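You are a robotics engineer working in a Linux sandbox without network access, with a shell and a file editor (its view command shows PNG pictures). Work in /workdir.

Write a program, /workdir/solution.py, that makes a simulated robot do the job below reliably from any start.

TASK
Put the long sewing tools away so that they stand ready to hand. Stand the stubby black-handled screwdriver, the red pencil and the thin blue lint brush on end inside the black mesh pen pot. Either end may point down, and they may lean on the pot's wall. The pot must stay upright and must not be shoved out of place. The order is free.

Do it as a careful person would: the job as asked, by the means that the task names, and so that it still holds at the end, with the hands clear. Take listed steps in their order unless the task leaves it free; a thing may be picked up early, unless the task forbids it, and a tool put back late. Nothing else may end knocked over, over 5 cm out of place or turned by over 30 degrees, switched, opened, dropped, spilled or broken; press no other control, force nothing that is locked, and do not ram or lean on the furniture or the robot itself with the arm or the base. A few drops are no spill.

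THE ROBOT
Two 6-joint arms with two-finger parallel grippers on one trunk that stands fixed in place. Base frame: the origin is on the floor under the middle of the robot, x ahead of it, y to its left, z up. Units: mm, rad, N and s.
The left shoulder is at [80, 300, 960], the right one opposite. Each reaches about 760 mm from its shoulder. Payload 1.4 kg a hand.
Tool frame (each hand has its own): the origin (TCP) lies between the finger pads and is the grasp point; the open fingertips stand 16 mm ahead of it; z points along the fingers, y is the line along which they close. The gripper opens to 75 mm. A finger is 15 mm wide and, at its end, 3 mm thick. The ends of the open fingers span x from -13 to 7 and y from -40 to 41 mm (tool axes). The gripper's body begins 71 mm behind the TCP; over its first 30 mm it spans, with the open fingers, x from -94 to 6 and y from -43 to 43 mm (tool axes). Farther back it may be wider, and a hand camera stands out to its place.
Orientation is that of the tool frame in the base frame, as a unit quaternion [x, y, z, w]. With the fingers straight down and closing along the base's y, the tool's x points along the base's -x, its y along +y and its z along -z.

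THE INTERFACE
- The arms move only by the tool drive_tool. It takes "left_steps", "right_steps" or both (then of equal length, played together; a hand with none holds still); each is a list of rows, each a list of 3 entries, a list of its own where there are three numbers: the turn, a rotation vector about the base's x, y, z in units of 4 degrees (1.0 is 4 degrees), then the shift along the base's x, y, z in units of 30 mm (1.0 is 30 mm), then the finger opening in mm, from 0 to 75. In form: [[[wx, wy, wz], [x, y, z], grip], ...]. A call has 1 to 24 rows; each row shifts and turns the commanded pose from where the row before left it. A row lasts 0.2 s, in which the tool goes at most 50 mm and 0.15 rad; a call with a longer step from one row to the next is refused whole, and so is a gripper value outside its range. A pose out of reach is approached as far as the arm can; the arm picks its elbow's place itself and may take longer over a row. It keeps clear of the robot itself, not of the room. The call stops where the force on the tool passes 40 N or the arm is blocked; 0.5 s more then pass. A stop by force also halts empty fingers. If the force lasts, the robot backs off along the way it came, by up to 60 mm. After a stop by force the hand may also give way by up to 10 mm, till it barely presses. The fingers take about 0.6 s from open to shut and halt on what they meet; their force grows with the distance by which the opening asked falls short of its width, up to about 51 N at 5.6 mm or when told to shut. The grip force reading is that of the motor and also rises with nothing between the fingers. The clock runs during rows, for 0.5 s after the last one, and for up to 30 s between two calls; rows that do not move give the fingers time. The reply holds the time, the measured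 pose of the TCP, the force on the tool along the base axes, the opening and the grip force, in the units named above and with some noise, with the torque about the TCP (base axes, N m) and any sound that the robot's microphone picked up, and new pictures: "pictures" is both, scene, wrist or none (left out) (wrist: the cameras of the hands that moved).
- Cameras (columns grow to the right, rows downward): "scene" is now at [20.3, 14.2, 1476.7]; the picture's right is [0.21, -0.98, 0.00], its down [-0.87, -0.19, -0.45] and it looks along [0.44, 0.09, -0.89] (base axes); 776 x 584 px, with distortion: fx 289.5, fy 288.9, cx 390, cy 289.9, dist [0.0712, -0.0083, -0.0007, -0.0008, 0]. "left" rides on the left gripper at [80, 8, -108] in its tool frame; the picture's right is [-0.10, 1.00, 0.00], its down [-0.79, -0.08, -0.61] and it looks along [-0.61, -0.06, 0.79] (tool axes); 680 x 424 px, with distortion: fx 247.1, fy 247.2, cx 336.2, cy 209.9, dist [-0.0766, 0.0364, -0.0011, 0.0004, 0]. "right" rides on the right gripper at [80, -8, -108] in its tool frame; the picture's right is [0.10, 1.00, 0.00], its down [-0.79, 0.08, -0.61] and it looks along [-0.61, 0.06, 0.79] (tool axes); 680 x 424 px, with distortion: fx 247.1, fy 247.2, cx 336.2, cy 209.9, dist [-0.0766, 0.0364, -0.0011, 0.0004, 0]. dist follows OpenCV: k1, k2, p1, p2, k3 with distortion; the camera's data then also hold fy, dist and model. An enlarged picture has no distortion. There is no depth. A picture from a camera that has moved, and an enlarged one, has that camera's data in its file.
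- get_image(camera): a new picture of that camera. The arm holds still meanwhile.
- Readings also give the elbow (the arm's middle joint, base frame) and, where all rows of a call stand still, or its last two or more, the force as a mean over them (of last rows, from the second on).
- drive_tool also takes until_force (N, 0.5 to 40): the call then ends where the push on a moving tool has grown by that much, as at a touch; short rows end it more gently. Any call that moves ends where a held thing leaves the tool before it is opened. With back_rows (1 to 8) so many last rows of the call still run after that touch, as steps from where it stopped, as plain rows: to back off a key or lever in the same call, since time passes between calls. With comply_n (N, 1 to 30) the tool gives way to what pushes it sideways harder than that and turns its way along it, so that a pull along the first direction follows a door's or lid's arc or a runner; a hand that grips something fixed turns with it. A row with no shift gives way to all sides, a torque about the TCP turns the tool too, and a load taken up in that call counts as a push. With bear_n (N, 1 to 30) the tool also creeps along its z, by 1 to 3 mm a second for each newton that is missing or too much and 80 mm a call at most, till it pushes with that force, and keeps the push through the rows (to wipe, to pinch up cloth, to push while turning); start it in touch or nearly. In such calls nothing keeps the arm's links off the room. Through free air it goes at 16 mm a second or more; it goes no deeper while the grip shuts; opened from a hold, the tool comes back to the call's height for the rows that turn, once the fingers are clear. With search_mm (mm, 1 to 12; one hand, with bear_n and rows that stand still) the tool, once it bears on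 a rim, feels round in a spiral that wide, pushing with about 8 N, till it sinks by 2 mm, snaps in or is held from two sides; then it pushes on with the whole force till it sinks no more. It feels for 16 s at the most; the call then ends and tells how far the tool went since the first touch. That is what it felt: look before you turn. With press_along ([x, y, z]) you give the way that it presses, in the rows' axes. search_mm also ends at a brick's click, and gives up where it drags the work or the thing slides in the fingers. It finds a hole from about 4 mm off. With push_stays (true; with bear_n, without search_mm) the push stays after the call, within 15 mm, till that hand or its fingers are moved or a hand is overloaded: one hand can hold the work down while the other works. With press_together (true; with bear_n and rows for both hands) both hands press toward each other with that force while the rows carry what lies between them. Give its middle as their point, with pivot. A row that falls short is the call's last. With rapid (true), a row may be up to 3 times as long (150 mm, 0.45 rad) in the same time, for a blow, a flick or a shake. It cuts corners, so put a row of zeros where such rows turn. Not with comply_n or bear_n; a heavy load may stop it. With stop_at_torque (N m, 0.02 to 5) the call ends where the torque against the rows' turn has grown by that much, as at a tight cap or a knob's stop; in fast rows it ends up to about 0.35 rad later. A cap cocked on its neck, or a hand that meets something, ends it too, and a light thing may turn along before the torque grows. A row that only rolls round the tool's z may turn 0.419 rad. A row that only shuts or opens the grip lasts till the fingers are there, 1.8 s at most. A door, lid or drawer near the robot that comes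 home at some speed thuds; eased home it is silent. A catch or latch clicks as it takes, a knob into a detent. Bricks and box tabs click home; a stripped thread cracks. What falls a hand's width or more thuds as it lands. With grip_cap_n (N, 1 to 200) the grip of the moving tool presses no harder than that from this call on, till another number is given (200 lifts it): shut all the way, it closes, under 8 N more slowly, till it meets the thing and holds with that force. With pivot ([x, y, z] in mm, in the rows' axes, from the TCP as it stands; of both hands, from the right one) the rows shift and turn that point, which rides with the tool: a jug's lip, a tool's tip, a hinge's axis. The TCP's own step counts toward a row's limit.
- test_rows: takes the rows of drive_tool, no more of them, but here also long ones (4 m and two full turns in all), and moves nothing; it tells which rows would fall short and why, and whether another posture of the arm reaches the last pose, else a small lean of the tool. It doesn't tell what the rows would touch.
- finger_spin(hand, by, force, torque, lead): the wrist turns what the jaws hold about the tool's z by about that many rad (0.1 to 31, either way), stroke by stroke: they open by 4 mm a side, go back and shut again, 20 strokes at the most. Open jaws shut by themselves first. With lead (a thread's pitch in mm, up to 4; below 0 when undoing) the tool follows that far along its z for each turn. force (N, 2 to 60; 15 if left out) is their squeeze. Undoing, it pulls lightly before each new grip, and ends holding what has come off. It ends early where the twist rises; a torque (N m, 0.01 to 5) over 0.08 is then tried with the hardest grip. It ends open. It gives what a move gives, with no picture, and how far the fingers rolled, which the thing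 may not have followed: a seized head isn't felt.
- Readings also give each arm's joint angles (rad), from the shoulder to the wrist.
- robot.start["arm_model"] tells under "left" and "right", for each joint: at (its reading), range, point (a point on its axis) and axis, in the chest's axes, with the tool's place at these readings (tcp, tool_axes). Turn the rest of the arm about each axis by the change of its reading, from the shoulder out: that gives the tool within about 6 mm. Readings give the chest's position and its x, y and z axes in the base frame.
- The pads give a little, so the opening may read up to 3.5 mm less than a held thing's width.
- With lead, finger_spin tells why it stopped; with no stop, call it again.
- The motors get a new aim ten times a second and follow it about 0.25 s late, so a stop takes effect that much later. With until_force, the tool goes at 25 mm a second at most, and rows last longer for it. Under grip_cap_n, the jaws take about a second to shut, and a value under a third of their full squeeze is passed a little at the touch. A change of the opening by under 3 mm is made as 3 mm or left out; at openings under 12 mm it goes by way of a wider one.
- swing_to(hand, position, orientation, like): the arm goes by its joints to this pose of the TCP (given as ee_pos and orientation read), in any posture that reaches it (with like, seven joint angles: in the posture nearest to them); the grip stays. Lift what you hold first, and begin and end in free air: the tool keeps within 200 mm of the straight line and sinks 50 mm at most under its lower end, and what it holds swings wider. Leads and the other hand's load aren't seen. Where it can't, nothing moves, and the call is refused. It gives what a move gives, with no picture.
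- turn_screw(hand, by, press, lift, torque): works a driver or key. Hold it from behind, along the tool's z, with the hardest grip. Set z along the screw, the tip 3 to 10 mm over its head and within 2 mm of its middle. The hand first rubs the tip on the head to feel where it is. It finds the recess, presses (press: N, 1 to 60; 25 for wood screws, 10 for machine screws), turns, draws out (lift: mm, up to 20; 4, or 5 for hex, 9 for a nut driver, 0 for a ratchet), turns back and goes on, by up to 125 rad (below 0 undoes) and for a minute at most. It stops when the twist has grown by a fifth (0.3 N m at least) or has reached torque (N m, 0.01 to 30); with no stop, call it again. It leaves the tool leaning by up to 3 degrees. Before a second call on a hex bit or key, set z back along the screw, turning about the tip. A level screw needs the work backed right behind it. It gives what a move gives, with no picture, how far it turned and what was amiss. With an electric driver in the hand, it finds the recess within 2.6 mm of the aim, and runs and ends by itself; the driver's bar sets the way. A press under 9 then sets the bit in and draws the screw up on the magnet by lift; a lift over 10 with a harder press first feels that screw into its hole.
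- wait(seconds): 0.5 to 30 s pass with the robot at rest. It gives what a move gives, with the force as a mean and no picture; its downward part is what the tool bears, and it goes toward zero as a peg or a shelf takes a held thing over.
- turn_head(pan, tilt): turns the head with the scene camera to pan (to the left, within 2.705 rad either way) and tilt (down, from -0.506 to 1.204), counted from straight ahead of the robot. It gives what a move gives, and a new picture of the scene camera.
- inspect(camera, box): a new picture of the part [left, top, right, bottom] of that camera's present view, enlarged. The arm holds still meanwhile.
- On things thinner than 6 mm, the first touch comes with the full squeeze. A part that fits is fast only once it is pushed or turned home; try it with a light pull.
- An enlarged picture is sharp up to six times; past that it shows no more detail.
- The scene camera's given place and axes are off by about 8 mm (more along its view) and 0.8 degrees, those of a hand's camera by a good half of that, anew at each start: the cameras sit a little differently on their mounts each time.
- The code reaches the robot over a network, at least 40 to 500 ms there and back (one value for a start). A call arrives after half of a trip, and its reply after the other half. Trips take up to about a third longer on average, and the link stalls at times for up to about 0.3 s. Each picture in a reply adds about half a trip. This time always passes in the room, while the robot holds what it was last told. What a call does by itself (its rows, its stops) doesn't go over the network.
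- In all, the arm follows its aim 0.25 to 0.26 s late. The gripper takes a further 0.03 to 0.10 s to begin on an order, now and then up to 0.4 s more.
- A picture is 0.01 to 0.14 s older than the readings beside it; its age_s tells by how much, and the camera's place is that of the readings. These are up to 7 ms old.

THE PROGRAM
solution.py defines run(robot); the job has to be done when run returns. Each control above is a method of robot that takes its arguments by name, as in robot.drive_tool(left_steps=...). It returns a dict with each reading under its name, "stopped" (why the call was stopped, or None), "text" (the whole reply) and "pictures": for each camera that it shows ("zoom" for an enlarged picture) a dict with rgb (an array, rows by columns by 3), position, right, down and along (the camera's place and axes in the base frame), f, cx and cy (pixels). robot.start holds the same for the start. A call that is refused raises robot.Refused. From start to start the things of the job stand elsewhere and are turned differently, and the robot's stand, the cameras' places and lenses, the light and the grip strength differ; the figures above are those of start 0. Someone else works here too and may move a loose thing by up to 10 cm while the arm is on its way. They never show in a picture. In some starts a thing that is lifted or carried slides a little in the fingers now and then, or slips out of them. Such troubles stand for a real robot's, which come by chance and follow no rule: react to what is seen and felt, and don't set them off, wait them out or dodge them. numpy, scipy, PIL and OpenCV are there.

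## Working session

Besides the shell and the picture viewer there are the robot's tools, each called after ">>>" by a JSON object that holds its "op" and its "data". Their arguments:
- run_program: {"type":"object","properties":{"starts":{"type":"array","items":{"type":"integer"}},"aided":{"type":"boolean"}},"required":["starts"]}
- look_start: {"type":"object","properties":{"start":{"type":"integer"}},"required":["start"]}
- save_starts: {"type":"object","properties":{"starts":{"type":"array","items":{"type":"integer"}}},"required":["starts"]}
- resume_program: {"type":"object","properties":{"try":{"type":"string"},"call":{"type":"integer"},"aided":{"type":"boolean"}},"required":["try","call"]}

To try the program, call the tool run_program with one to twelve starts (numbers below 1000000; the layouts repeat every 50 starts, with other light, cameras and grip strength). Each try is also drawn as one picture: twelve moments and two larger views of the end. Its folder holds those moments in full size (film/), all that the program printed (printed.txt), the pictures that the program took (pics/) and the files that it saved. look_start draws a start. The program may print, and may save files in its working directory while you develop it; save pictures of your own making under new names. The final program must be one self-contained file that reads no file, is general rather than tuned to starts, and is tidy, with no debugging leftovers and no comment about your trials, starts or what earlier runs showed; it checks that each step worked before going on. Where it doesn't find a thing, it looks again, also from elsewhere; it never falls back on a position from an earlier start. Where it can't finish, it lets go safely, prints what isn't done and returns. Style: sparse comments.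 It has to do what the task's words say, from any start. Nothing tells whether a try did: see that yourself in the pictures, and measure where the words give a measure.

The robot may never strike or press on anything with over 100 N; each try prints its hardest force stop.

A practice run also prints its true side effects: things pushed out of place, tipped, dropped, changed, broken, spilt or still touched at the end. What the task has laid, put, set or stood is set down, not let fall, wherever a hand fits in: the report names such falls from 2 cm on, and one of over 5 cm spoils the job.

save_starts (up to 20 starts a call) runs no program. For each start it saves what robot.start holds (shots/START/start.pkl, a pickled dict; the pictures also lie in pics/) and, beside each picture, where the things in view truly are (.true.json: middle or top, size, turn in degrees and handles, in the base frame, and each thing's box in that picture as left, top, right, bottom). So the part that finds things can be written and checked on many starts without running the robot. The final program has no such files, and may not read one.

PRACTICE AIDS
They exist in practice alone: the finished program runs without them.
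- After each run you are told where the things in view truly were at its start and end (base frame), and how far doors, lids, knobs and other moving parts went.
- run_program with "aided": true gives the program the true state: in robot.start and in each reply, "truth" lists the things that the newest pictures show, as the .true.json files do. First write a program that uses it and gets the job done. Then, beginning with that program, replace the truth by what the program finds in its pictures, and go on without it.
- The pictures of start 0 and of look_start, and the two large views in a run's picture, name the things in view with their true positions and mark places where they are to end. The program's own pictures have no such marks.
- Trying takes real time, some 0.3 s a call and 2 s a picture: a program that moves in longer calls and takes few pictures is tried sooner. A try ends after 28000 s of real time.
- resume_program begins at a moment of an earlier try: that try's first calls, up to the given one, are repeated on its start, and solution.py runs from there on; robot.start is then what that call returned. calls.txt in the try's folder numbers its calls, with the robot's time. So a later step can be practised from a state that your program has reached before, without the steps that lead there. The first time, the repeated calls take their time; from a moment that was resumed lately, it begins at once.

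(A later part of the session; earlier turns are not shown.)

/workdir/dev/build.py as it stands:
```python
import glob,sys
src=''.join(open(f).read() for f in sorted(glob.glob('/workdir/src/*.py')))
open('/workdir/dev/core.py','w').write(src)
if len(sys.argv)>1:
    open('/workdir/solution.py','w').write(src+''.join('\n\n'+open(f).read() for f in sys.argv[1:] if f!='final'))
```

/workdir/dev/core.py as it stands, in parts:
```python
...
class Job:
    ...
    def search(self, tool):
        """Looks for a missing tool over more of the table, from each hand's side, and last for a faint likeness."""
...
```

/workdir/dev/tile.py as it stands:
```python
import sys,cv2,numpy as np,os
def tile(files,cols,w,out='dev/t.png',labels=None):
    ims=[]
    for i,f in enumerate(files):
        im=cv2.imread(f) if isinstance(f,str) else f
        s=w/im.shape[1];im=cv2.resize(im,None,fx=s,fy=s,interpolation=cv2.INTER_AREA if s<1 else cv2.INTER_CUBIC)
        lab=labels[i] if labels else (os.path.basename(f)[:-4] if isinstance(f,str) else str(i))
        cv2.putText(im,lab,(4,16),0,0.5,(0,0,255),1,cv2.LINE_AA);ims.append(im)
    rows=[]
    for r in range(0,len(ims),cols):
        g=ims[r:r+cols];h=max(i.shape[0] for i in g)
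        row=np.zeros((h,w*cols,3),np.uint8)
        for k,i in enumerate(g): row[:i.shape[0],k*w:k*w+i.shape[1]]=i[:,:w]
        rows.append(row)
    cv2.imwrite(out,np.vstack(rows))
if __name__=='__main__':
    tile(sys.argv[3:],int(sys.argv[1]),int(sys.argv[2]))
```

View /workdir/dev/t.png

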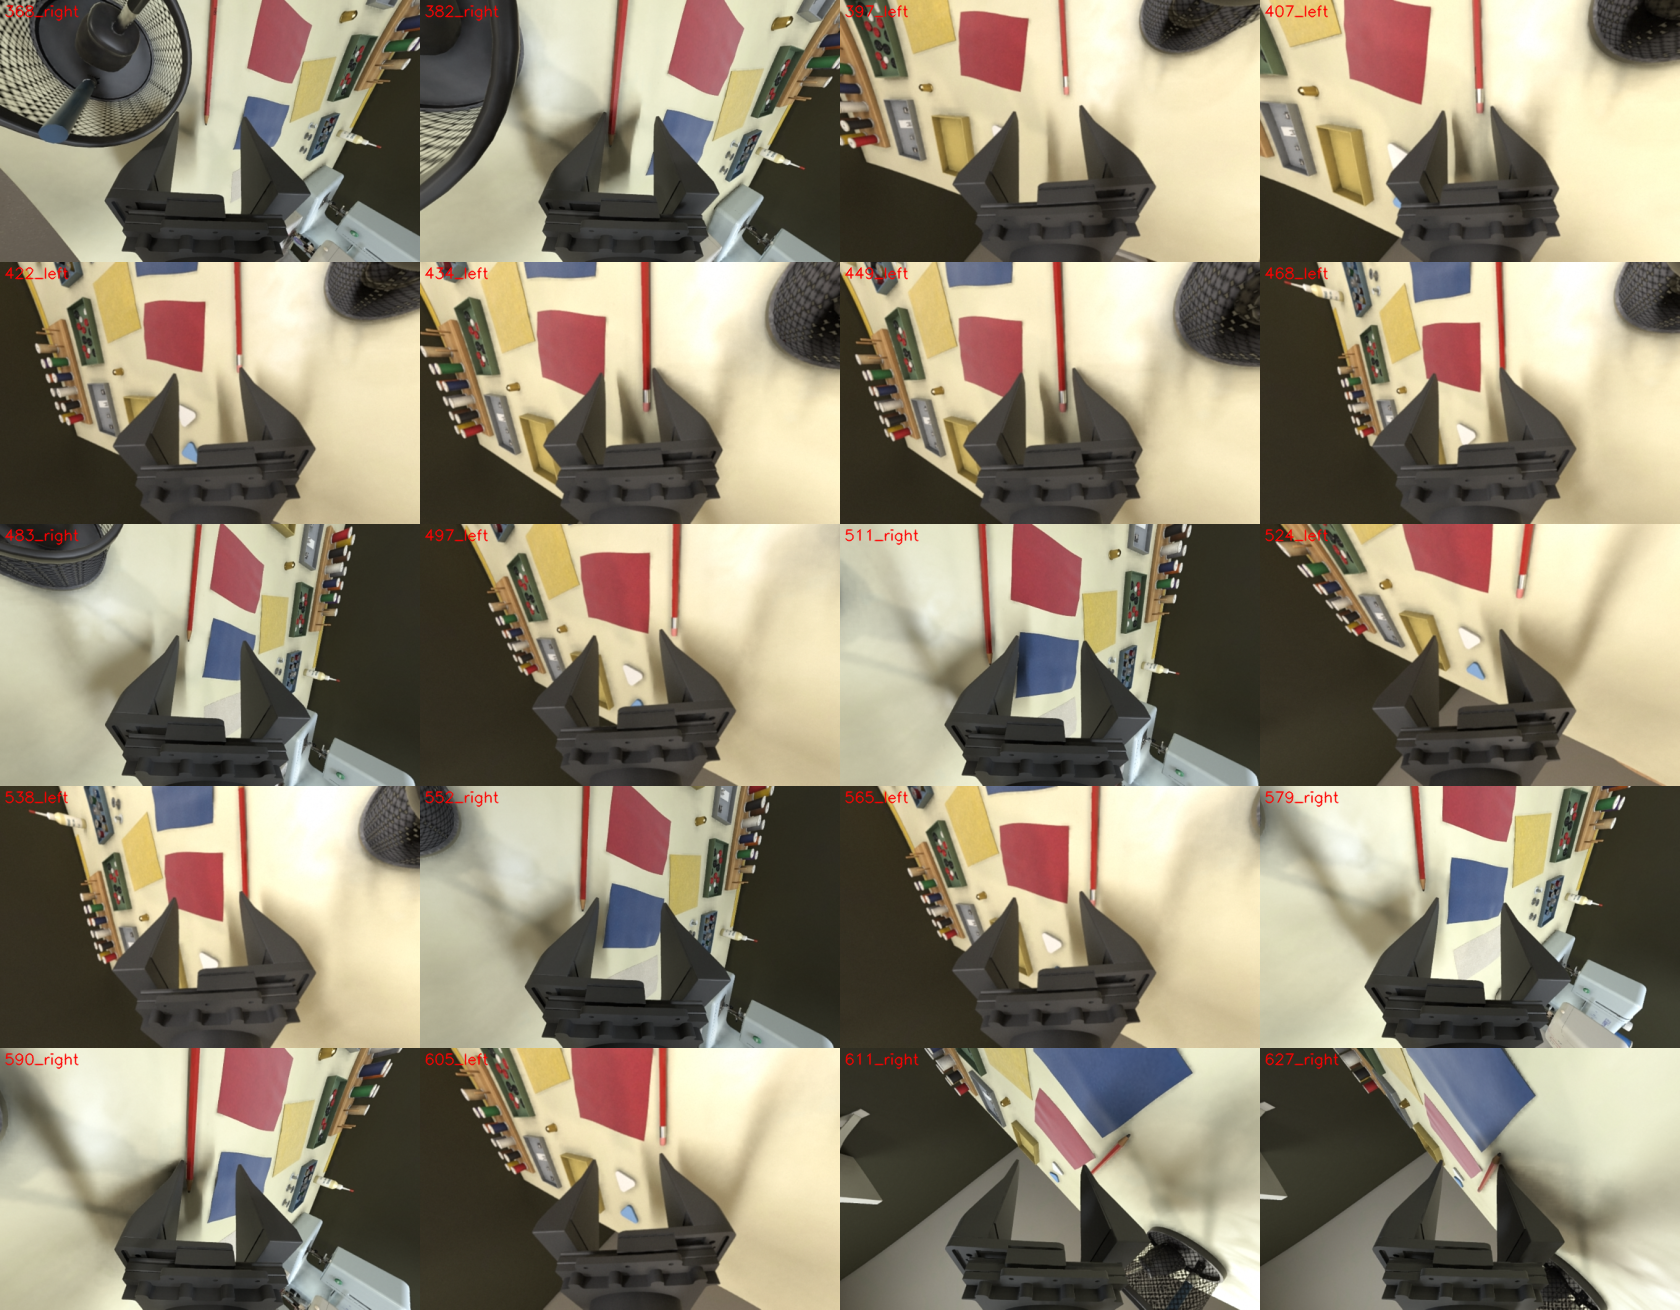

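```bash
cd /workdir && cat > dev/leans.py <<'E'
import glob,re,sys
rows=[]
for f in sorted(glob.glob('runs/*/trace.txt')):
    if int(f[5:8])<int(sys.argv[1]): continue
    L=open(f).read().split('\n');g=None
    for i,l in enumerate(L):
        m=re.search(r'(SHIFT|POT GRASP) (\w+(?: brush)?) (Grasp|Stroke) (\w+) s(\S+) w(\S+) p(\S+) l(\S+)',l)
        if m: g=m.groups()
        m=re.search(r'grip 0.00 -> (\S+)',l)
        if m and g and i and 'fit_lying' in L[i-1]:
            nxt=' '.join(L[i+1:i+3])
            out='CLOSE' if 'SETBACK' in L[i+1] and float(m[1])<2.5 else 'LIFT' if 'SETBACK' in L[i+1] else 'later' if 'SETBACK' in L[i+2] else 'ok'
            rows.append((abs(int(g[7])),g[1],f[5:-10],l.split()[0],g[3],g[4],g[5],g[6],g[7],m[1],out))
        elif 'not in the fingers' in l and g and 'fit_lying' in L[i-1]:
            rows.append((abs(int(g[7])),g[1],f[5:-10],l.split()[0],g[3],g[4],g[5],g[6],g[7],'-','CLOSE'))
from collections import Counter
for r in sorted(rows):
    if r[0]>=8 or r[-1]!='ok': print(*r)
print(Counter((r[0],r[-1]) for r in rows))
E
python3 dev/leans.py 12; ls shots | tr '\n' ' '; grep -n "grips" src/*.py
```

```text
0 pencil 019_start22 [177] left 54 -1 25 0 6.10 later
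0 pencil 019_start5 [351] left 54 -1 25 0 0.00 CLOSE
0 screwdriver 017_start27 [79] right 31 -1 28 0 5.60 later
0 screwdriver 019_start1 [29] right -27 1 -18 0 35.10 later
0 screwdriver 022_start14 [44] right -27 1 -18 0 35.20 later
0 screwdriver 025_start50 [110] right 31 -1 28 0 5.60 later
0 screwdriver 025_start50 [76] right 31 -1 28 0 5.60 later
7 screwdriver 019_start20 [22] right 31 -1 22 7 5.50 later
8 lint brush 024_start59 [128] right 5 -1 -12 -8 6.10 ok
12 lint brush 022_start14 [347] right 5 -1 -30 -12 6.20 ok
12 pencil 019_start20 [237] left 25 1 6 12 6.10 ok
12 pencil 024_start68 [270] left 0 1 -12 12 5.60 ok
12 pencil 026_start118 [242] left 0 1 -12 12 6.30 ok
12 pencil 026_start120 [238] left 25 1 0 12 5.80 ok
12 screwdriver 022_start14 [152] right -27 1 -24 12 37.80 ok
12 screwdriver 022_start14 [68] right -27 1 0 -12 34.60 ok
12 screwdriver 029_start35 [135] right -27 1 6 12 35.50 ok
18 lint brush 019_start22 [81] right 5 -1 12 -18 6.40 ok
18 lint brush 026_start122 [136] right 5 -1 12 -18 6.20 ok
18 screwdriver 019_start26 [39] right -27 1 6 -18 35.60 ok
18 screwdriver 025_start76 [41] right -27 1 6 -18 35.50 ok
32 pencil 029_start35 [551] right 55 -1 12 -32 5.20 ok
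Counter({(0, 'ok'): 202, (7, 'ok'): 14, (12, 'ok'): 8, (0, 'later'): 6, (4, 'ok'): 5, (18, 'ok'): 4, (7, 'later'): 1, (0, 'CLOSE'): 1, (8, 'ok'): 1, (32, 'ok'): 1})
0 1 10 11 12 13 14 15 16 17 18 19 2 20 21 22 23 24 25 26 27 28 29 3 4 5 6 7 8 9 src/d_arm.py:39:    def follow(self, poses, grips=None):
src/d_arm.py:41:        steps = [(step, grip) for a, b, grip in zip([self.command] + poses, poses, grips or itertools.repeat(self.grip))
```

>>> {"op": "save_starts", "data": {"starts": [30,31,32,33,34,35,36,37,38,39]}}

```text
shots/30: start.pkl, pics/000_scene.true.json, pics/000_right.true.json, pics/000_left.true.json
shots/31: start.pkl, pics/000_scene.true.json, pics/000_right.true.json, pics/000_left.true.json
shots/32: start.pkl, pics/000_scene.true.json, pics/000_right.true.json, pics/000_left.true.json
shots/33: start.pkl, pics/000_scene.true.json, pics/000_right.true.json, pics/000_left.true.json
shots/34: start.pkl, pics/000_scene.true.json, pics/000_right.true.json, pics/000_left.true.json
shots/35: start.pkl, pics/000_scene.true.json, pics/000_right.true.json, pics/000_left.true.json
shots/36: start.pkl, pics/000_scene.true.json, pics/000_right.true.json, pics/000_left.true.json
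shots/37: start.pkl, pics/000_scene.true.json, pics/000_right.true.json, pics/000_left.true.json
shots/38: start.pkl, pics/000_scene.true.json, pics/000_right.true.json, pics/000_left.true.json
shots/39: start.pkl, pics/000_scene.true.json, pics/000_right.true.json, pics/000_left.true.json
```

```bash
cd /workdir && python3 dev/t19.py 0 30 31 32 33 34 35 36 37 38 39; ls runs/027_start32/pics | grep "left.png"; ls runs/027_start34/pics | grep "left.png\|right.png" | tr '\n' ' '; sed -n '274,342p' runs/027_start32/calls.txt | awk '{printf "%s:%s:%s  ", $1,$2,substr($4,1,1)}'
```

```text
30  |  | Gl s-25 p24 l12 r0.06 g106;  11
31 Gr s-27 p0 l0 r0.13 g42;  | Gr s5 p-30 l0 r0.17 g89;  | Gl s0 p-30 l0 r0.23 g85;  26
32 Gr s-27 p0 l0 r0.19 g68;  | Gr s5 p-36 l0 r0.20 g147;  |  19
33  |  | Gl s0 p0 l0 r0.15 g63;  6
34  | Gr s5 p6 l0 r0.19 g39;  | Gl s0 p-18 l0 r0.20 g59;  12
35 Gr s-27 p-6 l0 r0.18 g92;  | Gr s5 p-36 l0 r0.17 g183;  | Gr s55 p24 l-24 r0.04 g30;  33
36 Gr s-27 p-24 l0 r0.65 g28;  | Sr s5 p6 l-32 r0.18 g31 pull130;  | Gl s0 p-18 l0 r0.22 g40;  25
37  | Gr s5 p-24 l0 r0.21 g159;  | Gl s-50 p0 l0 r0.45 g31;  17
38 Gr s-27 p-6 l0 r0.29 g26;  | Gr s5 p6 l0 r0.25 g203;  |  23
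39 Gr s-27 p6 l0 r0.49 g55;  | Gr s5 p6 l-12 r0.09 g136;  |  16
000_left.png
272_left.png
290_left.png
325_left.png
337_left.png
355_left.png
368_left.png
381_left.png
394_left.png
000_left.png 000_right.png 017_right.png 032_right.png 100_right.png 114_right.png 126_right.png 162_right.png 175_right.png 232_left.png 248_left.png 265_left.png 277_left.png 274:393.7:d  275:394.8:d  276:396.0:d  277:397.8:d  278:399.1:d  279:403.8:d  280:406.2:d  281:406.2:i  282:406.4:i  283:408.1:i  284:408.3:i  285:409.0:i  286:409.3:i  287:410.0:i  288:420.6:d  289:420.6:g  290:422.3:d  291:423.3:d  292:424.1:d  293:424.8:d  294:425.6:d  295:426.3:d  296:427.1:d  297:427.9:d  298:428.6:d  299:429.4:d  300:430.1:d  301:430.2:g  302:432.5:d  303:434.8:d  304:436.0:d  305:437.1:d  306:438.9:d  307:440.3:d  308:445.4:d  309:447.1:d  310:447.2:i  311:447.3:i  312:448.9:i  313:449.1:i  314:449.8:i  315:450.1:i  316:450.7:i  317:460.6:d  318:460.6:g  319:462.2:d  320:463.0:d  321:463.9:d  322:464.7:d  323:465.4:d  324:466.2:d  325:466.9:d  326:467.7:d  327:468.5:d  328:469.2:d  329:470.0:d  330:470.0:g  331:472.7:d  332:474.7:d  333:476.2:d  334:481.1:d  335:481.2:i  336:481.3:i  337:482.9:i  338:483.1:i  339:483.7:i  340:483.9:i  341:484.6:i  342:493.7:d  
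```

```bash
cd /workdir && A=runs/027_start32/pics; B=runs/027_start34/pics; python3 dev/tile.py 4 420 $A/325_left.png $A/337_left.png $A/355_left.png $A/368_left.png $A/381_left.png $A/394_left.png $B/232_left.png $B/248_left.png $B/265_left.png $B/277_left.png; python3 - <<'E'
import re
for run,a,b in(('027_start34',195,275),('028_start35',340,590)):
    L=[l.split() for l in open(f'runs/{run}/calls.txt')]
    print(run,' '.join(f'{l[0]}:{float(l[1])-float(p[1]):.1f}{l[3][0]}' for p,l in zip(L,L[1:]) if a<=int(l[0])<=b))
E
```

```text
027_start34 195:11.8d 196:5.0d 197:0.3g 198:2.4d 199:1.1d 200:1.0d 201:1.3d 202:1.0d 203:1.1d 204:1.0d 205:1.1d 206:1.1d 207:1.0d 208:1.0d 209:1.1d 210:1.0d 211:1.0d 212:0.4g 213:2.8d 214:2.2d 215:3.2d 216:5.7d 217:4.1d 218:0.3i 219:0.6i 220:2.2i 221:0.7i 222:1.1i 223:0.7i 224:1.2i 225:11.6d 226:4.5d 227:0.3g 228:2.3d 229:1.3d 230:1.0d 231:1.1d 232:1.1d 233:1.0d 234:1.1d 235:1.0d 236:1.1d 237:1.0d 238:1.0d 239:0.4g 240:3.5d 241:2.2d 242:6.3d 243:2.3d 244:0.4i 245:0.7i 246:1.1i 247:2.6d 248:1.1d 249:0.3i 250:0.6i 251:3.0d 252:0.3i 253:0.6i 254:2.8d 255:1.0d 256:1.1d 257:1.1d 258:1.2d 259:1.1d 260:1.0d 261:1.1d 262:1.0d 263:1.1d 264:1.0d 265:1.1d 266:1.0d 267:1.1d 268:1.0d 269:1.1d 270:1.1d 271:1.0d 272:1.0d 273:1.1d 274:1.4d 275:1.5d
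028_start35 340:3.4d 341:2.1d 342:5.7d 343:4.4d 344:0.2i 345:0.5i 346:2.2i 347:0.5i 348:1.1i 349:0.6i 350:1.0i 351:30.4d 352:4.2d 353:0.2g 354:2.1d 355:1.1d 356:1.2d 357:1.0d 358:1.0d 359:0.9d 360:1.0d 361:0.9d 362:1.0d 363:0.2g 364:3.2d 365:2.1d 366:5.7d 367:4.4d 368:0.3i 369:0.4i 370:2.1i 371:0.5i 372:1.1i 373:0.6i 374:1.1i 375:31.6d 376:4.1d 377:0.3g 378:2.2d 379:1.0d 380:0.9d 381:1.2d 382:0.9d 383:1.1d 384:0.9d 385:1.0d 386:0.9d 387:0.9d 388:1.0d 389:0.2g 390:1.8d 391:1.6d 392:0.9d 393:1.2d 394:0.9d 395:1.0d 396:0.9d 397:0.9d 398:1.0d 399:0.9d 400:0.9d 401:1.0d 402:1.0d 403:0.9d 404:0.2g 405:3.1d 406:1.3d 407:1.3d 408:2.0d 409:1.6d 410:5.7d 411:4.2d 412:1.8d 413:0.3i 414:0.4i 415:2.1i 416:0.5i 417:1.1i 418:0.6i 419:1.2i 420:32.1d 421:3.9d 422:0.2g 423:6.5d 424:4.0d 425:3.8d 426:0.2i 427:0.4i 428:2.2i 429:0.6i 430:1.1i 431:0.6i 432:1.1i 433:33.5d 434:4.1d 435:0.3g 436:6.4d 437:4.1d 438:3.8d 439:0.2i 440:0.4i 441:2.1i 442:0.6i 443:1.0i 444:0.6i 445:1.1i 446:31.9d 447:3.9d 448:0.3g 449:6.4d 450:4.0d 451:3.7d 452:0.3i 453:0.3i 454:2.1i 455:0.6i 456:0.9i 457:0.4i 458:1.0i 459:29.4d 460:4.3d 461:0.3g 462:6.4d 463:4.3d 464:3.8d 465:0.2i 466:0.4i 467:1.9i 468:0.5i 469:1.0i 470:0.5i 471:1.0i 472:27.7d 473:4.1d 474:0.3g 475:6.3d 476:4.1d 477:3.7d 478:0.3i 479:0.5i 480:1.8i 481:0.5i 482:0.9i 483:0.5i 484:1.0i 485:27.2d 486:3.9d 487:0.3g 488:6.4d 489:4.0d 490:3.9d 491:0.3i 492:0.4i 493:1.9i 494:0.5i 495:1.0i 496:0.5i 497:1.0i 498:28.5d 499:4.4d 500:0.3g 501:6.4d 502:4.4d 503:4.1d 504:0.2i 505:0.5i 506:1.9i 507:0.6i 508:1.0i 509:0.5i 510:1.0i 511:30.1d 512:3.9d 513:0.3g 514:6.6d 515:3.9d 516:4.0d 517:0.2i 518:0.4i 519:2.0i 520:0.5i 521:1.1i 522:0.5i 523:1.1i 524:31.2d 525:4.6d 526:0.2g 527:2.2d 528:1.2d 529:0.9d 530:1.0d 531:0.9d 532:1.0d 533:0.9d 534:0.9d 535:1.0d 536:0.9d 537:0.3g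 538:3.6d 539:2.1d 540:5.8d 541:4.4d 542:0.2i 543:0.4i 544:2.0i 545:0.5i 546:0.9i 547:0.5i 548:1.0i 549:29.0d 550:4.1d 551:0.3g 552:25.9d 553:4.2d 554:3.7d 555:5.7d 556:0.3g 557:2.5d 558:1.1d 559:1.2d 560:1.0d 561:0.9d 562:1.0d 563:1.0d 564:0.9d 565:1.0d 566:0.9d 567:0.9d 568:1.0d 569:1.0d 570:0.9d 571:1.0d 572:0.2g 573:3.6d 574:2.1d 575:1.4d 576:1.3d 577:2.0d 578:1.5d 579:5.3d 580:1.8d 581:0.2i 582:0.4i 583:1.9i 584:0.5i 585:1.0i 586:0.5i 587:1.0i
```

View /workdir/dev/t.png

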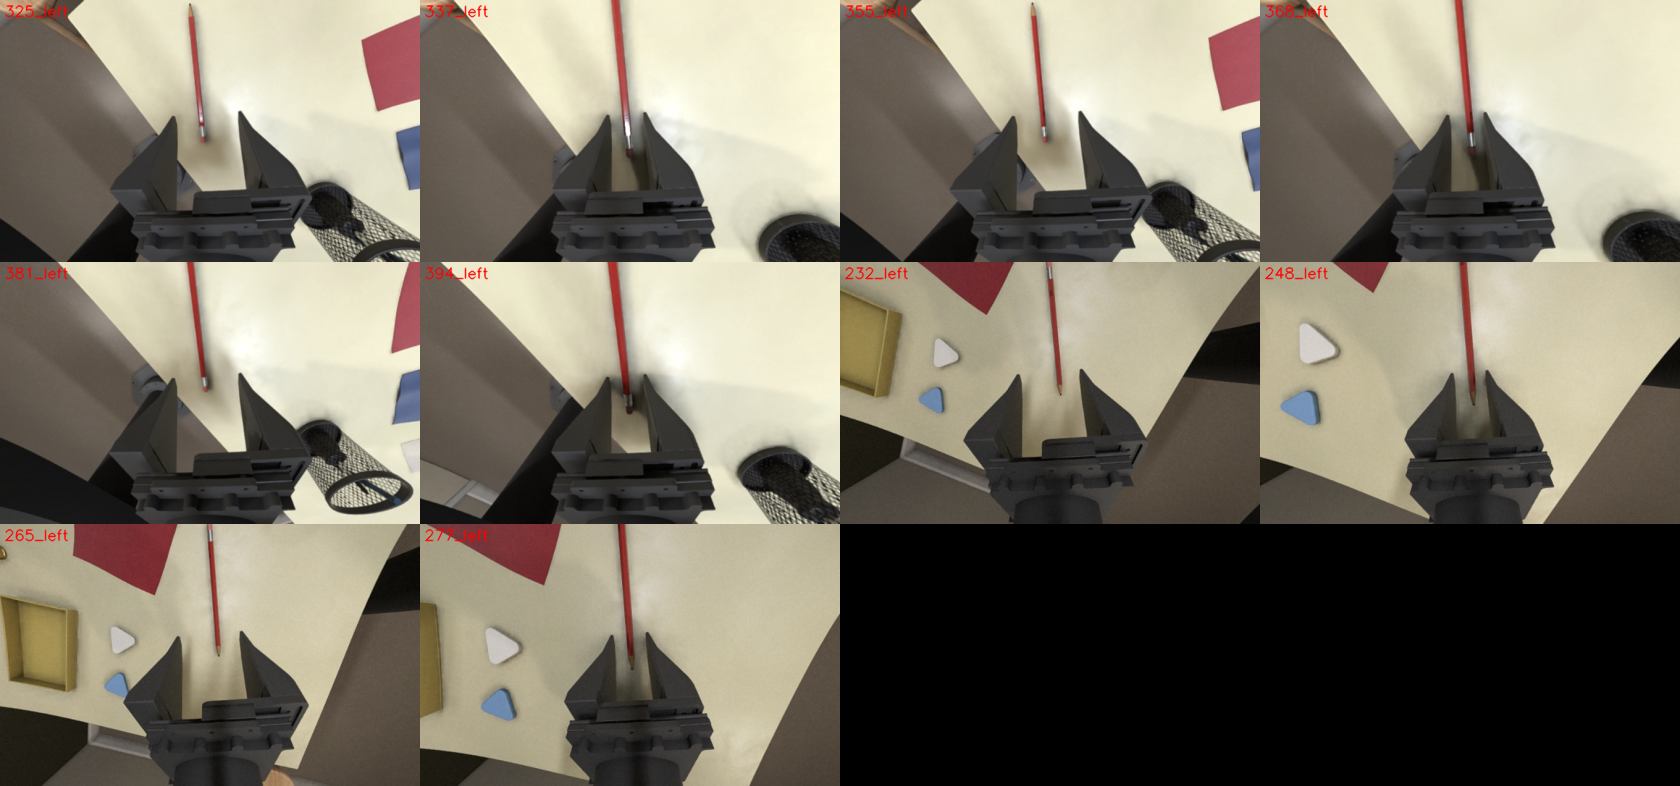

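```bash
cd /workdir && python3 dev/build.py dev/hook.py && cat dev/calls.py dev/tr.py dev/ed.py dev/common.py dev/replay.py | head -120
```

```text
import pickle,sys,numpy as np
np.set_printoptions(precision=2,suppress=True,linewidth=200)
L=pickle.load(open(f'/workdir/runs/{sys.argv[1]}/log.pkl','rb'))['calls'];a,b=int(sys.argv[2]),int(sys.argv[3])
for n,name,k,r in L:
    if a<=n<=b:
        s=[x for x in('left','right') if x+'_steps' in k]
        if not s: print(n,name,k);continue
        s=s[0];rows=k[s+'_steps']
        print(n,s[0],len(rows),'d',np.round(np.sum([x[1] for x in rows],0)*30,1),'r',np.round(np.sum([x[0] for x in rows],0)*4,1),'t',r['t'],'p',r[s+'_ee_pos'],'F',r[s+'_ft_force'],'w',r[s+'_width'],'q',r[s+'_joint angles'],'STOP' if r['stopped'] else '')
import pickle,sys
L=pickle.load(open(f'runs/{sys.argv[1]}/log.pkl','rb'))['calls']
for n,name,k,r in L:
    if int(sys.argv[2])<=n<=int(sys.argv[3]):
        s=[x for x in('left','right') if x+'_steps' in k]
        print(n,name[:5],*((s[0][0],len(k[s[0]+'_steps']),r[s[0]+'_ee_pos'],r[s[0]+'_width'],r[s[0]+'_ft_force']) if s else ()),[(t['name'][-6:],[int(c) for c in t['centre']],t['tilt']) for t in r.get('truth') or [] if any(a in t['name'] for a in sys.argv[4:])])
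def edit(path, *pairs):
    s=open(path).read()
    for p in pairs:
        if len(p)==2:
            assert s.count(p[0])==1,(path,p[0],s.count(p[0])); s=s.replace(p[0],p[1])
        else:
            i=s.index(p[0]); j=s.index(p[1],i) if p[1] else len(s); s=s[:i]+p[2]+s[j:]
    open(path,'w').write(s)
import pickle
np.set_printoptions(precision=2,suppress=True)
D=np.radians
LOG=[]
def pose(r,s): return np.array(r[s+'_ee_pos']),Rot.from_quat(r[s+'_orientation']).as_matrix()
def hd(a): return np.array([np.cos(D(a)),np.sin(D(a)),0])
class B:
    def __init__(s,robot):
        s.robot=robot;s.last=robot.start;s.cmd={h:pose(robot.start,h) for h in('left','right')};LOG.append(('start',robot.start))
    def rec(s,tag,r):
        if 'left_ee_pos' in r: s.last=r
        else: r={**{k:v for k,v in s.last.items() if k not in('pictures','truth')},**r}
        LOG.append((tag,r));return r
    def go(s,h,p,R,g=75,pics=None,tag='',**k2):
        p=np.array(p,float);p0,R0_=s.cmd[h];q0=ik(h,p0,R0_);q1=ik(h,p,R)
        n=int(np.ceil(max(np.abs(q1-q0).max()/0.08,np.linalg.norm(p-p0)/30,1)))
        rows=[];pp,RR=p0,R0_
        for k in range(1,n+1):
            a,B=fk(h,q0+(q1-q0)*k/n)
            rows.append([list(Rot.from_matrix(B@RR.T).as_rotvec()/D(4)),list((a-pp)/30),g]);pp,RR=a,B
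        while rows:
            kw={h+'_steps':rows[:24]};rows=rows[24:]
            if pics and not rows: kw['pictures']=pics
            r=s.robot.drive_tool(**kw,**k2)
        s.cmd[h]=(p,R);s.rec(tag,r);a,B=pose(r,h)
        print(tag,h,'at',a,'err',a-p,np.degrees(Rot.from_matrix(B@R.T).as_rotvec()),r[h+'_ft_force'],r[h+'_width'],r['stopped'],r['t'])
        return r
    def zoom(s,c,name,P,half,tag):
        v=np.array(P)-c['position'];z=v@c['along']
        u=c['cx']+c['f']*(v@c['right'])/z;w=c['cy']+c['f']*(v@c['down'])/z;h=half*c['f']/z
        H,W=c['rgb'].shape[:2]
        return s.rec(tag,s.robot.inspect(camera=name,box=[int(max(0,u-h)),int(max(0,w-h*H/W)),int(min(W,u+h)),int(min(H,w+h*H/W))]))
import pickle,sys
L={n:(name,k) for n,name,k,r in pickle.load(open(f'/workdir/runs/{sys.argv[1]}/log.pkl','rb'))['calls']}
body=sys.argv[2]
import re
used={int(x) for x in re.findall(r'C\[(\d+)\]',body)}
src='C='+repr({n:L[n][1] for n in used})+'''
def run(robot):
    def go(k=None,side='right',**x):
        r=robot.drive_tool(**{**(k or {}),**x})
        print(r['t'],r[side+'_ee_pos'],r[side+'_width'],r[side+'_grasp_force'],r['stopped'],[(t['centre'],t['tilt']) for t in r.get('truth') or [] if t['name'] in ('stubby screwdriver',)],[l for l in r['text'].split('\\n') if 'heard' in l]);return r
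    def row(dz,g,n=1): return [[[0,0,0],[0,0,dz/30/n],g]]*n
'''+''.join('    '+l+'\n' for l in body.split('\n'))
open('/workdir/solution.py','w').write(src)
```

>>> {"op": "run_program", "data": {"starts": [32,34], "aided": true}}

```text
start 32: the program ran to its end; ended at 530 s after 384 calls; force stops 0; side effects: none; picture: runs/031_start32/film.png
truly, at the start (base frame, mm): stubby screwdriver middle [509.0, -266.0, 796.0], turned -19.0 degrees; pen pot middle [584.0, -28.0, 829.0], turned -161.0 degrees; pencil middle [617.0, 220.0, 784.0], turned 46.0 degrees; lint brush middle [635.0, -288.0, 784.0], turned -9.0 degrees; marking chalk middle [774.0, 311.0, 783.0], turned -70.0 degrees; marking chalk middle [771.0, 239.0, 783.0], turned -20.0 degrees; calico swatch middle [774.0, -183.0, 780.0], its own corners [[707.0, -131.0, 781.0], [711.0, -230.0, 780.0], [840.0, -232.0, 780.0], [835.0, -134.0, 781.0]], 100% lying open
truly, at the end (base frame, mm): stubby screwdriver middle [593.0, -19.0, 831.0], turned 38.0 degrees; pen pot middle [584.0, -28.0, 829.0], turned -161.0 degrees; pencil middle [564.0, -28.0, 857.0], turned -37.0 degrees; lint brush middle [578.0, -25.0, 835.0], turned -114.0 degrees
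truly, parts that move: front machine bobbin cover slides from 0 (shut) to 32 (open) mm: 0 at the start, 0 to 0 on the way, 0 at the end; front machine presser foot slides from 0 (shut) to 9 (open) mm: -0 at the start, -0 to -0 on the way, -0 at the end; tweezers leg turns from 0 (shut) to 3 (open) degrees: -0 at the start, -0 to -0 on the way, -0 at the end; front machine tension dial turns from 0 (shut) to 200 (open) degrees: 80 at the start, 80 to 80 on the way, 80 at the end; front machine reverse lever slides from 0 (shut) to 13 (open) mm: -0 at the start, -0 to -0 on the way, -0 at the end
Trying again: the lint brush is not between the fingers
All three tools stand in the pot.

start 34: the program ran to its end; ended at 411 s after 248 calls; force stops 0; side effects: none; picture: runs/031_start34/film.png
truly, at the start (base frame, mm): stubby screwdriver middle [443.0, -224.0, 796.0], turned -80.0 degrees; pen pot middle [481.0, 23.0, 829.0], turned -18.0 degrees; pencil middle [533.0, 197.0, 784.0], turned 118.0 degrees; lint brush middle [531.0, -169.0, 784.0], turned 130.0 degrees; marking chalk middle [671.0, 289.0, 783.0], turned -20.0 degrees; marking chalk middle [674.0, 361.0, 783.0], turned -70.0 degrees; calico swatch middle [674.0, -133.0, 780.0], its own corners [[607.0, -81.0, 781.0], [611.0, -180.0, 780.0], [740.0, -182.0, 780.0], [735.0, -84.0, 781.0]], 100% lying open; cotton swatch middle [683.0, 147.0, 780.0], its own corners [[629.0, 212.0, 780.0], [611.0, 115.0, 782.0], [736.0, 84.0, 780.0], [754.0, 181.0, 780.0]], 100% lying open; empty parts tray middle [790.0, 320.0, 789.0], turned -90.0 degrees; front machine bobbin cover middle [796.0, -402.0, 861.0], slid to 0.0 (shut 0.0, open 32.0); bobbin middle [797.0, -400.0, 853.0],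 turned -90.0 degrees; denim swatch middle [673.0, 6.0, 781.0], its own corners [[621.0, 72.0, 781.0], [600.0, -24.0, 781.0], [724.0, -57.0, 781.0], [745.0, 39.0, 781.0]], 100% lying open
truly, at the end (base frame, mm): stubby screwdriver middle [486.0, 43.0, 832.0], turned 73.0 degrees; pen pot middle [484.0, 25.0, 829.0], turned -19.0 degrees; pencil middle [502.0, 36.0, 859.0], turned 38.0 degrees; lint brush middle [476.0, 30.0, 836.0], turned -123.0 degrees; front machine tension dial middle [808.0, -462.0, 1073.0], turned to 80.0 degrees (shut 0.0, open 200.0); front machine stitch dial middle [746.0, -608.0, 1010.0], turned to 0.0 degrees (shut 0.0, open 180.0); front machine stitch length dial middle [746.0, -608.0, 944.0], turned to 40.0 degrees (shut 0.0, open 120.0); front machine bobbin winder middle [806.0, -578.0, 1076.0], slid to 0.0 (shut 0.0, open 10.0); marking chalk middle [674.0, 361.0, 783.0], turned -70.0 degrees; front machine reverse lever middle [745.0, -608.0, 890.0], slid to -0.0 (shut 0.0, open 13.0)
truly, parts that move: front machine bobbin cover slides from 0 (shut) to 32 (open) mm: 0 at the start, 0 to 0 on the way, 0 at the end; front machine tension dial turns from 0 (shut) to 200 (open) degrees: 80 at the start, 80 to 80 on the way, 80 at the end; front machine stitch dial turns from 0 (shut) to 180 (open) degrees: 0 at the start, 0 to 0 on the way, 0 at the end; front machine stitch length dial turns from 0 (shut) to 120 (open) degrees: 40 at the start, 40 to 40 on the way, 40 at the end; front machine bobbin winder slides from 0 (shut) to 10 (open) mm: 0 at the start, 0 to 0 on the way, 0 at the end; front machine reverse lever slides from 0 (shut) to 13 (open) mm: -0 at the start, -0 to -0 on the way, -0 at the end; tweezers leg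 turns from 0 (shut) to 3 (open) degrees: -0 at the start, -0 to -0 on the way, -0 at the end; front machine presser foot slides from 0 (shut) to 9 (open) mm: -0 at the start, -0 to -0 on the way, -0 at the end
All three tools stand in the pot.
```

```bash
cd /workdir && cat > solution.py <<'E'
import numpy as np
def run(robot):
    s='left'
    def show(r,tag=''):
        print(tag,r['t'],r[s+'_ee_pos'],r[s+'_orientation'],'w',r[s+'_width'],r[s+'_grasp_force'],'F',r[s+'_ft_force'],r['stopped'],[(t['centre'],t['tilt']) for t in r.get('truth') or [] if t['name']=='pencil'])
    show(robot.start,'start')
    row=lambda dz,g,n=1:[[[0,0,0],[0,0,dz/30/n],g]]*n
    show(robot.drive_tool(left_steps=row(0,0,2),grip_cap_n=25,pictures='wrist'),'shut')
    for i in range(4): show(robot.drive_tool(left_steps=row(12,0,2),grip_cap_n=25,pictures='wrist'),'lift')
E
```

```text
(no output)
```

>>> {"op": "resume_program", "data": {"try": "027_start32", "call": 300, "aided": true}}

```text
start 32: the program ran to its end; ended at 437 s after 5 calls; force stops 0; side effects: none; picture: runs/032_start32/film.png
truly, at the start (base frame, mm): stubby screwdriver middle [509.0, -266.0, 796.0], turned -19.0 degrees; pen pot middle [584.0, -28.0, 829.0], turned -161.0 degrees; pencil middle [617.0, 220.0, 784.0], turned 46.0 degrees; lint brush middle [635.0, -288.0, 784.0], turned -9.0 degrees; marking chalk middle [774.0, 311.0, 783.0], turned -70.0 degrees; marking chalk middle [771.0, 239.0, 783.0], turned -20.0 degrees; calico swatch middle [774.0, -183.0, 780.0], its own corners [[707.0, -131.0, 781.0], [711.0, -230.0, 780.0], [840.0, -232.0, 780.0], [835.0, -134.0, 781.0]], 100% lying open
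truly, at the end (base frame, mm): stubby screwdriver middle [584.0, -23.0, 831.0], turned -125.0 degrees; pen pot middle [584.0, -28.0, 829.0], turned -161.0 degrees; pencil middle [525.0, 240.0, 789.0], turned 61.0 degrees; lint brush middle [587.0, -36.0, 838.0], turned -122.0 degrees; marking chalk middle [771.0, 239.0, 783.0], turned -20.0 degrees; marking chalk middle [774.0, 311.0, 783.0], turned -70.0 degrees; cotton swatch middle [783.0, 97.0, 780.0], its own corners [[729.0, 162.0, 780.0], [711.0, 65.0, 782.0], [836.0, 34.0, 780.0], [854.0, 131.0, 780.0]], 100% lying open; denim swatch middle [773.0, -44.0, 781.0], its own corners [[721.0, 22.0, 781.0], [700.0, -74.0, 781.0], [824.0, -107.0, 781.0], [845.0, -11.0, 781.0]], 100% lying open; empty parts tray middle [890.0, 270.0, 789.0], turned -90.0 degrees
truly, parts that move: front machine bobbin cover slides from 0 (shut) to 32 (open) mm: 0 at the start, 0 to 0 on the way, 0 at the end; front machine threader grip turns from 0 (shut) to 10 (open) degrees: -0 at the start, -0 to -0 on the way, -0 at the end; front machine presser foot slides from 0 (shut) to 9 (open) mm: -0 at the start, -0 to -0 on the way, -0 at the end; tweezers leg turns from 0 (shut) to 3 (open) degrees: -0 at the start, -0 to -0 on the way, -0 at the end; front machine tension dial turns from 0 (shut) to 200 (open) degrees: 80 at the start, 80 to 80 on the way, 80 at the end
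start 430.1 [505.8, 194.6, 795.3] [0.846, 0.483, 0.194, -0.116] w 31.8 0.6 F [-2.7, 0.9, 5.9] None [([532.0, 241.0, 784.0], 0)]
shut 432.3 [505.3, 195.7, 795.6] [0.844, 0.484, 0.199, -0.12] w 6.1 53.7 F [0.9, -2.3, 3.9] None [([532.0, 241.0, 784.0], 1)]
lift 433.3 [505.3, 195.8, 796.1] [0.844, 0.484, 0.199, -0.12] w 6.1 53.2 F [1.2, -1.3, 1.3] None [([532.0, 241.0, 784.0], 1)]
lift 434.3 [501.1, 197.1, 797.8] [0.846, 0.483, 0.19, -0.126] w 6.1 53.2 F [-4.4, 2.4, -0.1] None [([527.0, 242.0, 785.0], 2)]
lift 435.8 [500.3, 197.0, 807.7] [0.847, 0.483, 0.185, -0.125] w 5.9 22.7 F [0.5, -1.1, -1.5] None [([526.0, 242.0, 790.0], 13)]
lift 436.8 [500.1, 196.7, 820.2] [0.847, 0.482, 0.185, -0.127] w 6.6 0.1 F [-2.1, -0.1, -2.4] None [([525.0, 240.0, 784.0], 20)]
```

```bash
cd /workdir && cat > solution.py <<'E'
import numpy as np
def run(robot):
    s='left' if robot.start['left_ee_pos'][2]<robot.start['right_ee_pos'][2] else 'right'
    def show(r,tag=''):
        print(s,tag,r['t'],r[s+'_ee_pos'],r[s+'_orientation'],'w',r[s+'_width'],r[s+'_grasp_force'],'F',r[s+'_ft_force'],r['stopped'],[(t['centre'],t['yaw'],t['tilt']) for t in r.get('truth') or [] if t['name']=='pencil'])
    show(robot.start,'start')
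    row=lambda dz,g,n=1:{s+'_steps':[[[0,0,0],[0,0,dz/30/n],g]]*n}
    show(robot.drive_tool(**row(0,0,2),grip_cap_n=25,pictures='wrist'),'shut')
    for i in range(4): show(robot.drive_tool(**row(12,0,2),grip_cap_n=25,pictures='wrist'),'lift')
E
sed -n '325,341p' runs/028_start35/calls.txt | tr '\n' ';'
```

```text
325 738.2 s drive_tool;326 738.5 s get_image;327 740.7 s drive_tool;328 741.9 s drive_tool;329 742.8 s drive_tool;330 744.0 s drive_tool;331 745.0 s drive_tool;332 746.0 s drive_tool;333 746.9 s drive_tool;334 747.8 s drive_tool;335 748.8 s drive_tool;336 749.8 s drive_tool;337 750.7 s drive_tool;338 751.7 s drive_tool;339 751.9 s get_image;340 755.3 s drive_tool;341 757.4 s drive_tool;
```

>>> {"op": "resume_program", "data": {"try": "028_start35", "call": 338, "aided": true}}

```text
start 35: the program ran to its end; ended at 760 s after 5 calls; force stops 0; side effects: none; picture: runs/033_start35/film.png
truly, at the start (base frame, mm): stubby screwdriver middle [517.0, -166.0, 796.0], turned 20.0 degrees; pen pot middle [539.0, 33.0, 829.0], turned -170.0 degrees; pencil middle [648.0, 29.0, 784.0], turned -94.0 degrees; lint brush middle [601.0, -335.0, 784.0], turned 124.0 degrees; marking chalk middle [774.0, 261.0, 783.0], turned -70.0 degrees; calico swatch middle [774.0, -233.0, 780.0], its own corners [[707.0, -181.0, 781.0], [711.0, -280.0, 780.0], [840.0, -282.0, 780.0], [835.0, -184.0, 781.0]], 100% lying open; marking chalk middle [771.0, 189.0, 783.0], turned -20.0 degrees; denim swatch middle [773.0, -94.0, 781.0], its own corners [[721.0, -28.0, 781.0], [700.0, -124.0, 781.0], [824.0, -157.0, 781.0], [845.0, -61.0, 781.0]], 100% lying open
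truly, at the end (base frame, mm): stubby screwdriver middle [548.0, 43.0, 831.0], turned 33.0 degrees; pen pot middle [539.0, 33.0, 829.0], turned -170.0 degrees; pencil middle [664.0, 29.0, 784.0], turned -88.0 degrees; lint brush middle [525.0, 14.0, 843.0], turned -79.0 degrees; denim swatch middle [773.0, -94.0, 781.0], its own corners [[721.0, -28.0, 781.0], [700.0, -124.0, 781.0], [824.0, -157.0, 781.0], [845.0, -61.0, 781.0]], 100% lying open; cotton swatch middle [783.0, 47.0, 780.0], its own corners [[729.0, 112.0, 780.0], [711.0, 15.0, 782.0], [836.0, -16.0, 780.0], [854.0, 81.0, 780.0]], 100% lying open; calico swatch middle [774.0, -233.0, 780.0], its own corners [[707.0, -181.0, 781.0], [711.0, -280.0, 780.0], [840.0, -282.0, 780.0], [835.0, -184.0, 781.0]], 100% lying open; marking chalk middle [771.0, 189.0, 783.0], turned -20.0 degrees; duster middle [925.0, -37.0, 781.0], its own corners [[855.0, 23.0, 781.0], [864.0, -106.0, 781.0], [994.0, -97.0, 781.0], [984.0, 32.0, 781.0]], 100% lying open; marking chalk middle [774.0, 261.0, 783.0], turned -70.0 degrees; thimble middle [950.0, 100.0, 790.0], turned -90.0 degrees; broken plastic bobbin middle [975.0, -140.0, 786.0], turned -60.0 degrees; empty parts tray middle [890.0, 220.0, 789.0], turned -90.0 degrees; empty bobbin middle [970.0, -170.0, 786.0], turned -90.0 degrees; empty bobbin middle [970.0, -215.0, 786.0], turned -90.0 degrees; cardigan button middle [1058.0, -30.0, 784.0], turned -16.0 degrees
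truly, parts that move: front machine presser foot slides from 0 (shut) to 9 (open) mm: -0 at the start, -0 to -0 on the way, -0 at the end; tweezers leg turns from 0 (shut) to 3 (open) degrees: -0 at the start, -0 to -0 on the way, -0 at the end; front machine tension dial turns from 0 (shut) to 200 (open) degrees: 80 at the start, 80 to 80 on the way, 80 at the end; front machine reverse lever slides from 0 (shut) to 13 (open) mm: -0 at the start, -0 to -0 on the way, -0 at the end; front machine stitch length dial turns from 0 (shut) to 120 (open) degrees: 40 at the start, 40 to 40 on the way, 40 at the end
right start 751.7 [649.1, -23.7, 811.2] [0.644, 0.704, 0.274, 0.12] w 46.3 0.0 F [-1.5, -0.4, 4.8] None [([648.0, 29.0, 784.0], -94.0, 0)]
right shut 755.0 [651.2, -23.2, 806.8] [0.642, 0.703, 0.281, 0.122] w 0.0 15.3 F [-2.0, -1.7, 1.2] None [([664.0, 29.0, 784.0], -88.0, 144)]
right lift 756.3 [646.1, -25.3, 803.0] [0.645, 0.706, 0.269, 0.115] w 0.0 15.0 F [2.3, 1.2, -1.3] None [([664.0, 29.0, 784.0], -88.0, 144)]
right lift 757.6 [641.3, -26.9, 801.1] [0.648, 0.709, 0.257, 0.11] w 0.0 15.4 F [-7.2, -2.5, -2.4] None [([664.0, 29.0, 784.0], -88.0, 144)]
right lift 758.9 [642.1, -26.8, 813.8] [0.648, 0.708, 0.257, 0.111] w 0.0 15.7 F [5.9, 2.9, -4.0] None [([664.0, 29.0, 784.0], -88.0, 144)]
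right lift 760.1 [642.3, -26.7, 824.3] [0.648, 0.709, 0.256, 0.11] w 0.0 15.1 F [-0.1, 0.3, -2.7] None [([664.0, 29.0, 784.0], -88.0, 144)]
```

>>> {"op": "resume_program", "data": {"try": "028_start35", "call": 362, "aided": true}}

```text
start 35: the program ran to its end; ended at 827 s after 5 calls; force stops 0; side effects: none; picture: runs/034_start35/film.png
truly, at the start (base frame, mm): stubby screwdriver middle [517.0, -166.0, 796.0], turned 20.0 degrees; pen pot middle [539.0, 33.0, 829.0], turned -170.0 degrees; pencil middle [648.0, 29.0, 784.0], turned -94.0 degrees; lint brush middle [601.0, -335.0, 784.0], turned 124.0 degrees; marking chalk middle [774.0, 261.0, 783.0], turned -70.0 degrees; calico swatch middle [774.0, -233.0, 780.0], its own corners [[707.0, -181.0, 781.0], [711.0, -280.0, 780.0], [840.0, -282.0, 780.0], [835.0, -184.0, 781.0]], 100% lying open; marking chalk middle [771.0, 189.0, 783.0], turned -20.0 degrees; denim swatch middle [773.0, -94.0, 781.0], its own corners [[721.0, -28.0, 781.0], [700.0, -124.0, 781.0], [824.0, -157.0, 781.0], [845.0, -61.0, 781.0]], 100% lying open
truly, at the end (base frame, mm): stubby screwdriver middle [548.0, 43.0, 831.0], turned 33.0 degrees; pen pot middle [539.0, 33.0, 829.0], turned -170.0 degrees; pencil middle [669.0, 16.0, 784.0], turned -95.0 degrees; lint brush middle [525.0, 14.0, 843.0], turned -79.0 degrees; marking chalk middle [771.0, 189.0, 783.0], turned -20.0 degrees; cotton swatch middle [783.0, 47.0, 780.0], its own corners [[729.0, 112.0, 780.0], [711.0, 15.0, 782.0], [836.0, -16.0, 780.0], [854.0, 81.0, 780.0]], 100% lying open; marking chalk middle [774.0, 261.0, 783.0], turned -70.0 degrees; denim swatch middle [773.0, -94.0, 781.0], its own corners [[721.0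, -28.0, 781.0], [700.0, -124.0, 781.0], [824.0, -157.0, 781.0], [845.0, -61.0, 781.0]], 100% lying open; empty parts tray middle [890.0, 220.0, 789.0], turned -90.0 degrees; thimble middle [950.0, 100.0, 790.0], turned -90.0 degrees; duster middle [925.0, -37.0, 781.0], its own corners [[855.0, 23.0, 781.0], [864.0, -106.0, 781.0], [994.0, -97.0, 781.0], [984.0, 32.0, 781.0]], 100% lying open; calico swatch middle [774.0, -233.0, 780.0], its own corners [[707.0, -181.0, 781.0], [711.0, -280.0, 780.0], [840.0, -282.0, 780.0], [835.0, -184.0, 781.0]], 100% lying open; hemming foot middle [1051.0, 150.0, 786.0], turned -87.0 degrees; coat button middle [1052.0, 45.0, 784.0], turned -35.0 degrees; satin stitch foot middle [1052.0, 218.0, 786.0], turned -87.0 degrees; coat button middle [1046.0, -6.0, 784.0], turned -7.0 degrees
truly, parts that move: front machine tension dial turns from 0 (shut) to 200 (open) degrees: 80 at the start, 80 to 80 on the way, 80 at the end
left start 818.6 [660.2, 112.2, 812.0] [0.685, -0.668, 0.29, -0.015] w 43.0 0.3 F [-0.2, 1.5, 4.8] None [([663.0, 30.0, 784.0], -86.0, 54)]
left shut 821.5 [662.0, 112.3, 805.7] [0.685, -0.666, 0.293, -0.018] w 0.0 1.9 F [-7.9, 1.0, 2.0] None [([669.0, 16.0, 784.0], -95.0, 126)]
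left lift 822.8 [661.7, 112.4, 807.1] [0.685, -0.667, 0.292, -0.017] w 0.0 1.4 F [6.9, 0.3, -2.6] None [([669.0, 16.0, 784.0], -95.0, 126)]
left lift 824.0 [655.6, 113.6, 807.2] [0.691, -0.668, 0.277, -0.007] w 0.0 2.0 F [-3.2, 1.4, -1.8] None [([669.0, 16.0, 784.0], -95.0, 126)]
left lift 825.4 [653.7, 113.7, 814.3] [0.693, -0.668, 0.272, -0.005] w 0.0 1.8 F [-7.7, 1.2, -0.6] None [([669.0, 16.0, 784.0], -95.0, 126)]
left lift 826.6 [654.4, 113.7, 827.0] [0.692, -0.668, 0.273, -0.006] w 0.0 1.6 F [4.5, -0.5, -2.7] None [([669.0, 16.0, 784.0], -95.0, 126)]
```

```bash
cd /workdir && cat > solution.py <<'E'
import numpy as np
from scipy.spatial.transform import Rotation
def run(robot):
    s='left' if robot.start['left_ee_pos'][2]<robot.start['right_ee_pos'][2] else 'right'
    def show(r,tag=''):
        R=Rotation.from_quat(r[s+'_orientation']).as_matrix();p=np.array(r[s+'_ee_pos']);w=r[s+'_width']
        tips=sorted([p+R@[6,k*w/2,16] for k in(-1,1)],key=lambda t:t[2])
        print(tag,r['t'],'tips',*np.round(tips,1),'w',w,r[s+'_grasp_force'],'F',r[s+'_ft_force'],r['stopped'],[(t['centre'],t['yaw'],t['tilt']) for t in r.get('truth') or [] if t['name']=='pencil'])
    show(robot.start,'start')
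    R=Rotation.from_quat(robot.start[s+'_orientation']).as_matrix();y=R[:,1]*-np.sign(R[2,1]);w=robot.start[s+'_width']
    row=lambda d,g,n=1:[[[0,0,0],list(np.array(d)/30/n),g]]*n
    go=lambda rows,tag:show(robot.drive_tool(**{s+'_steps':rows},grip_cap_n=25,pictures='wrist'),tag)
    n=6;rows=[]
    for g in np.linspace(w,16,n+1)[1:]: rows+=row(np.array([0,0,y[2]])*(w-16)/2/n,float(g))
    go(rows+row([0,0,y[2]*5],16),'narrow')
    go(row([0,0,0],0,2),'shut')
    for i in range(3): go(row([0,0,20],0,3),'lift')
E
```

```text
(no output)
```

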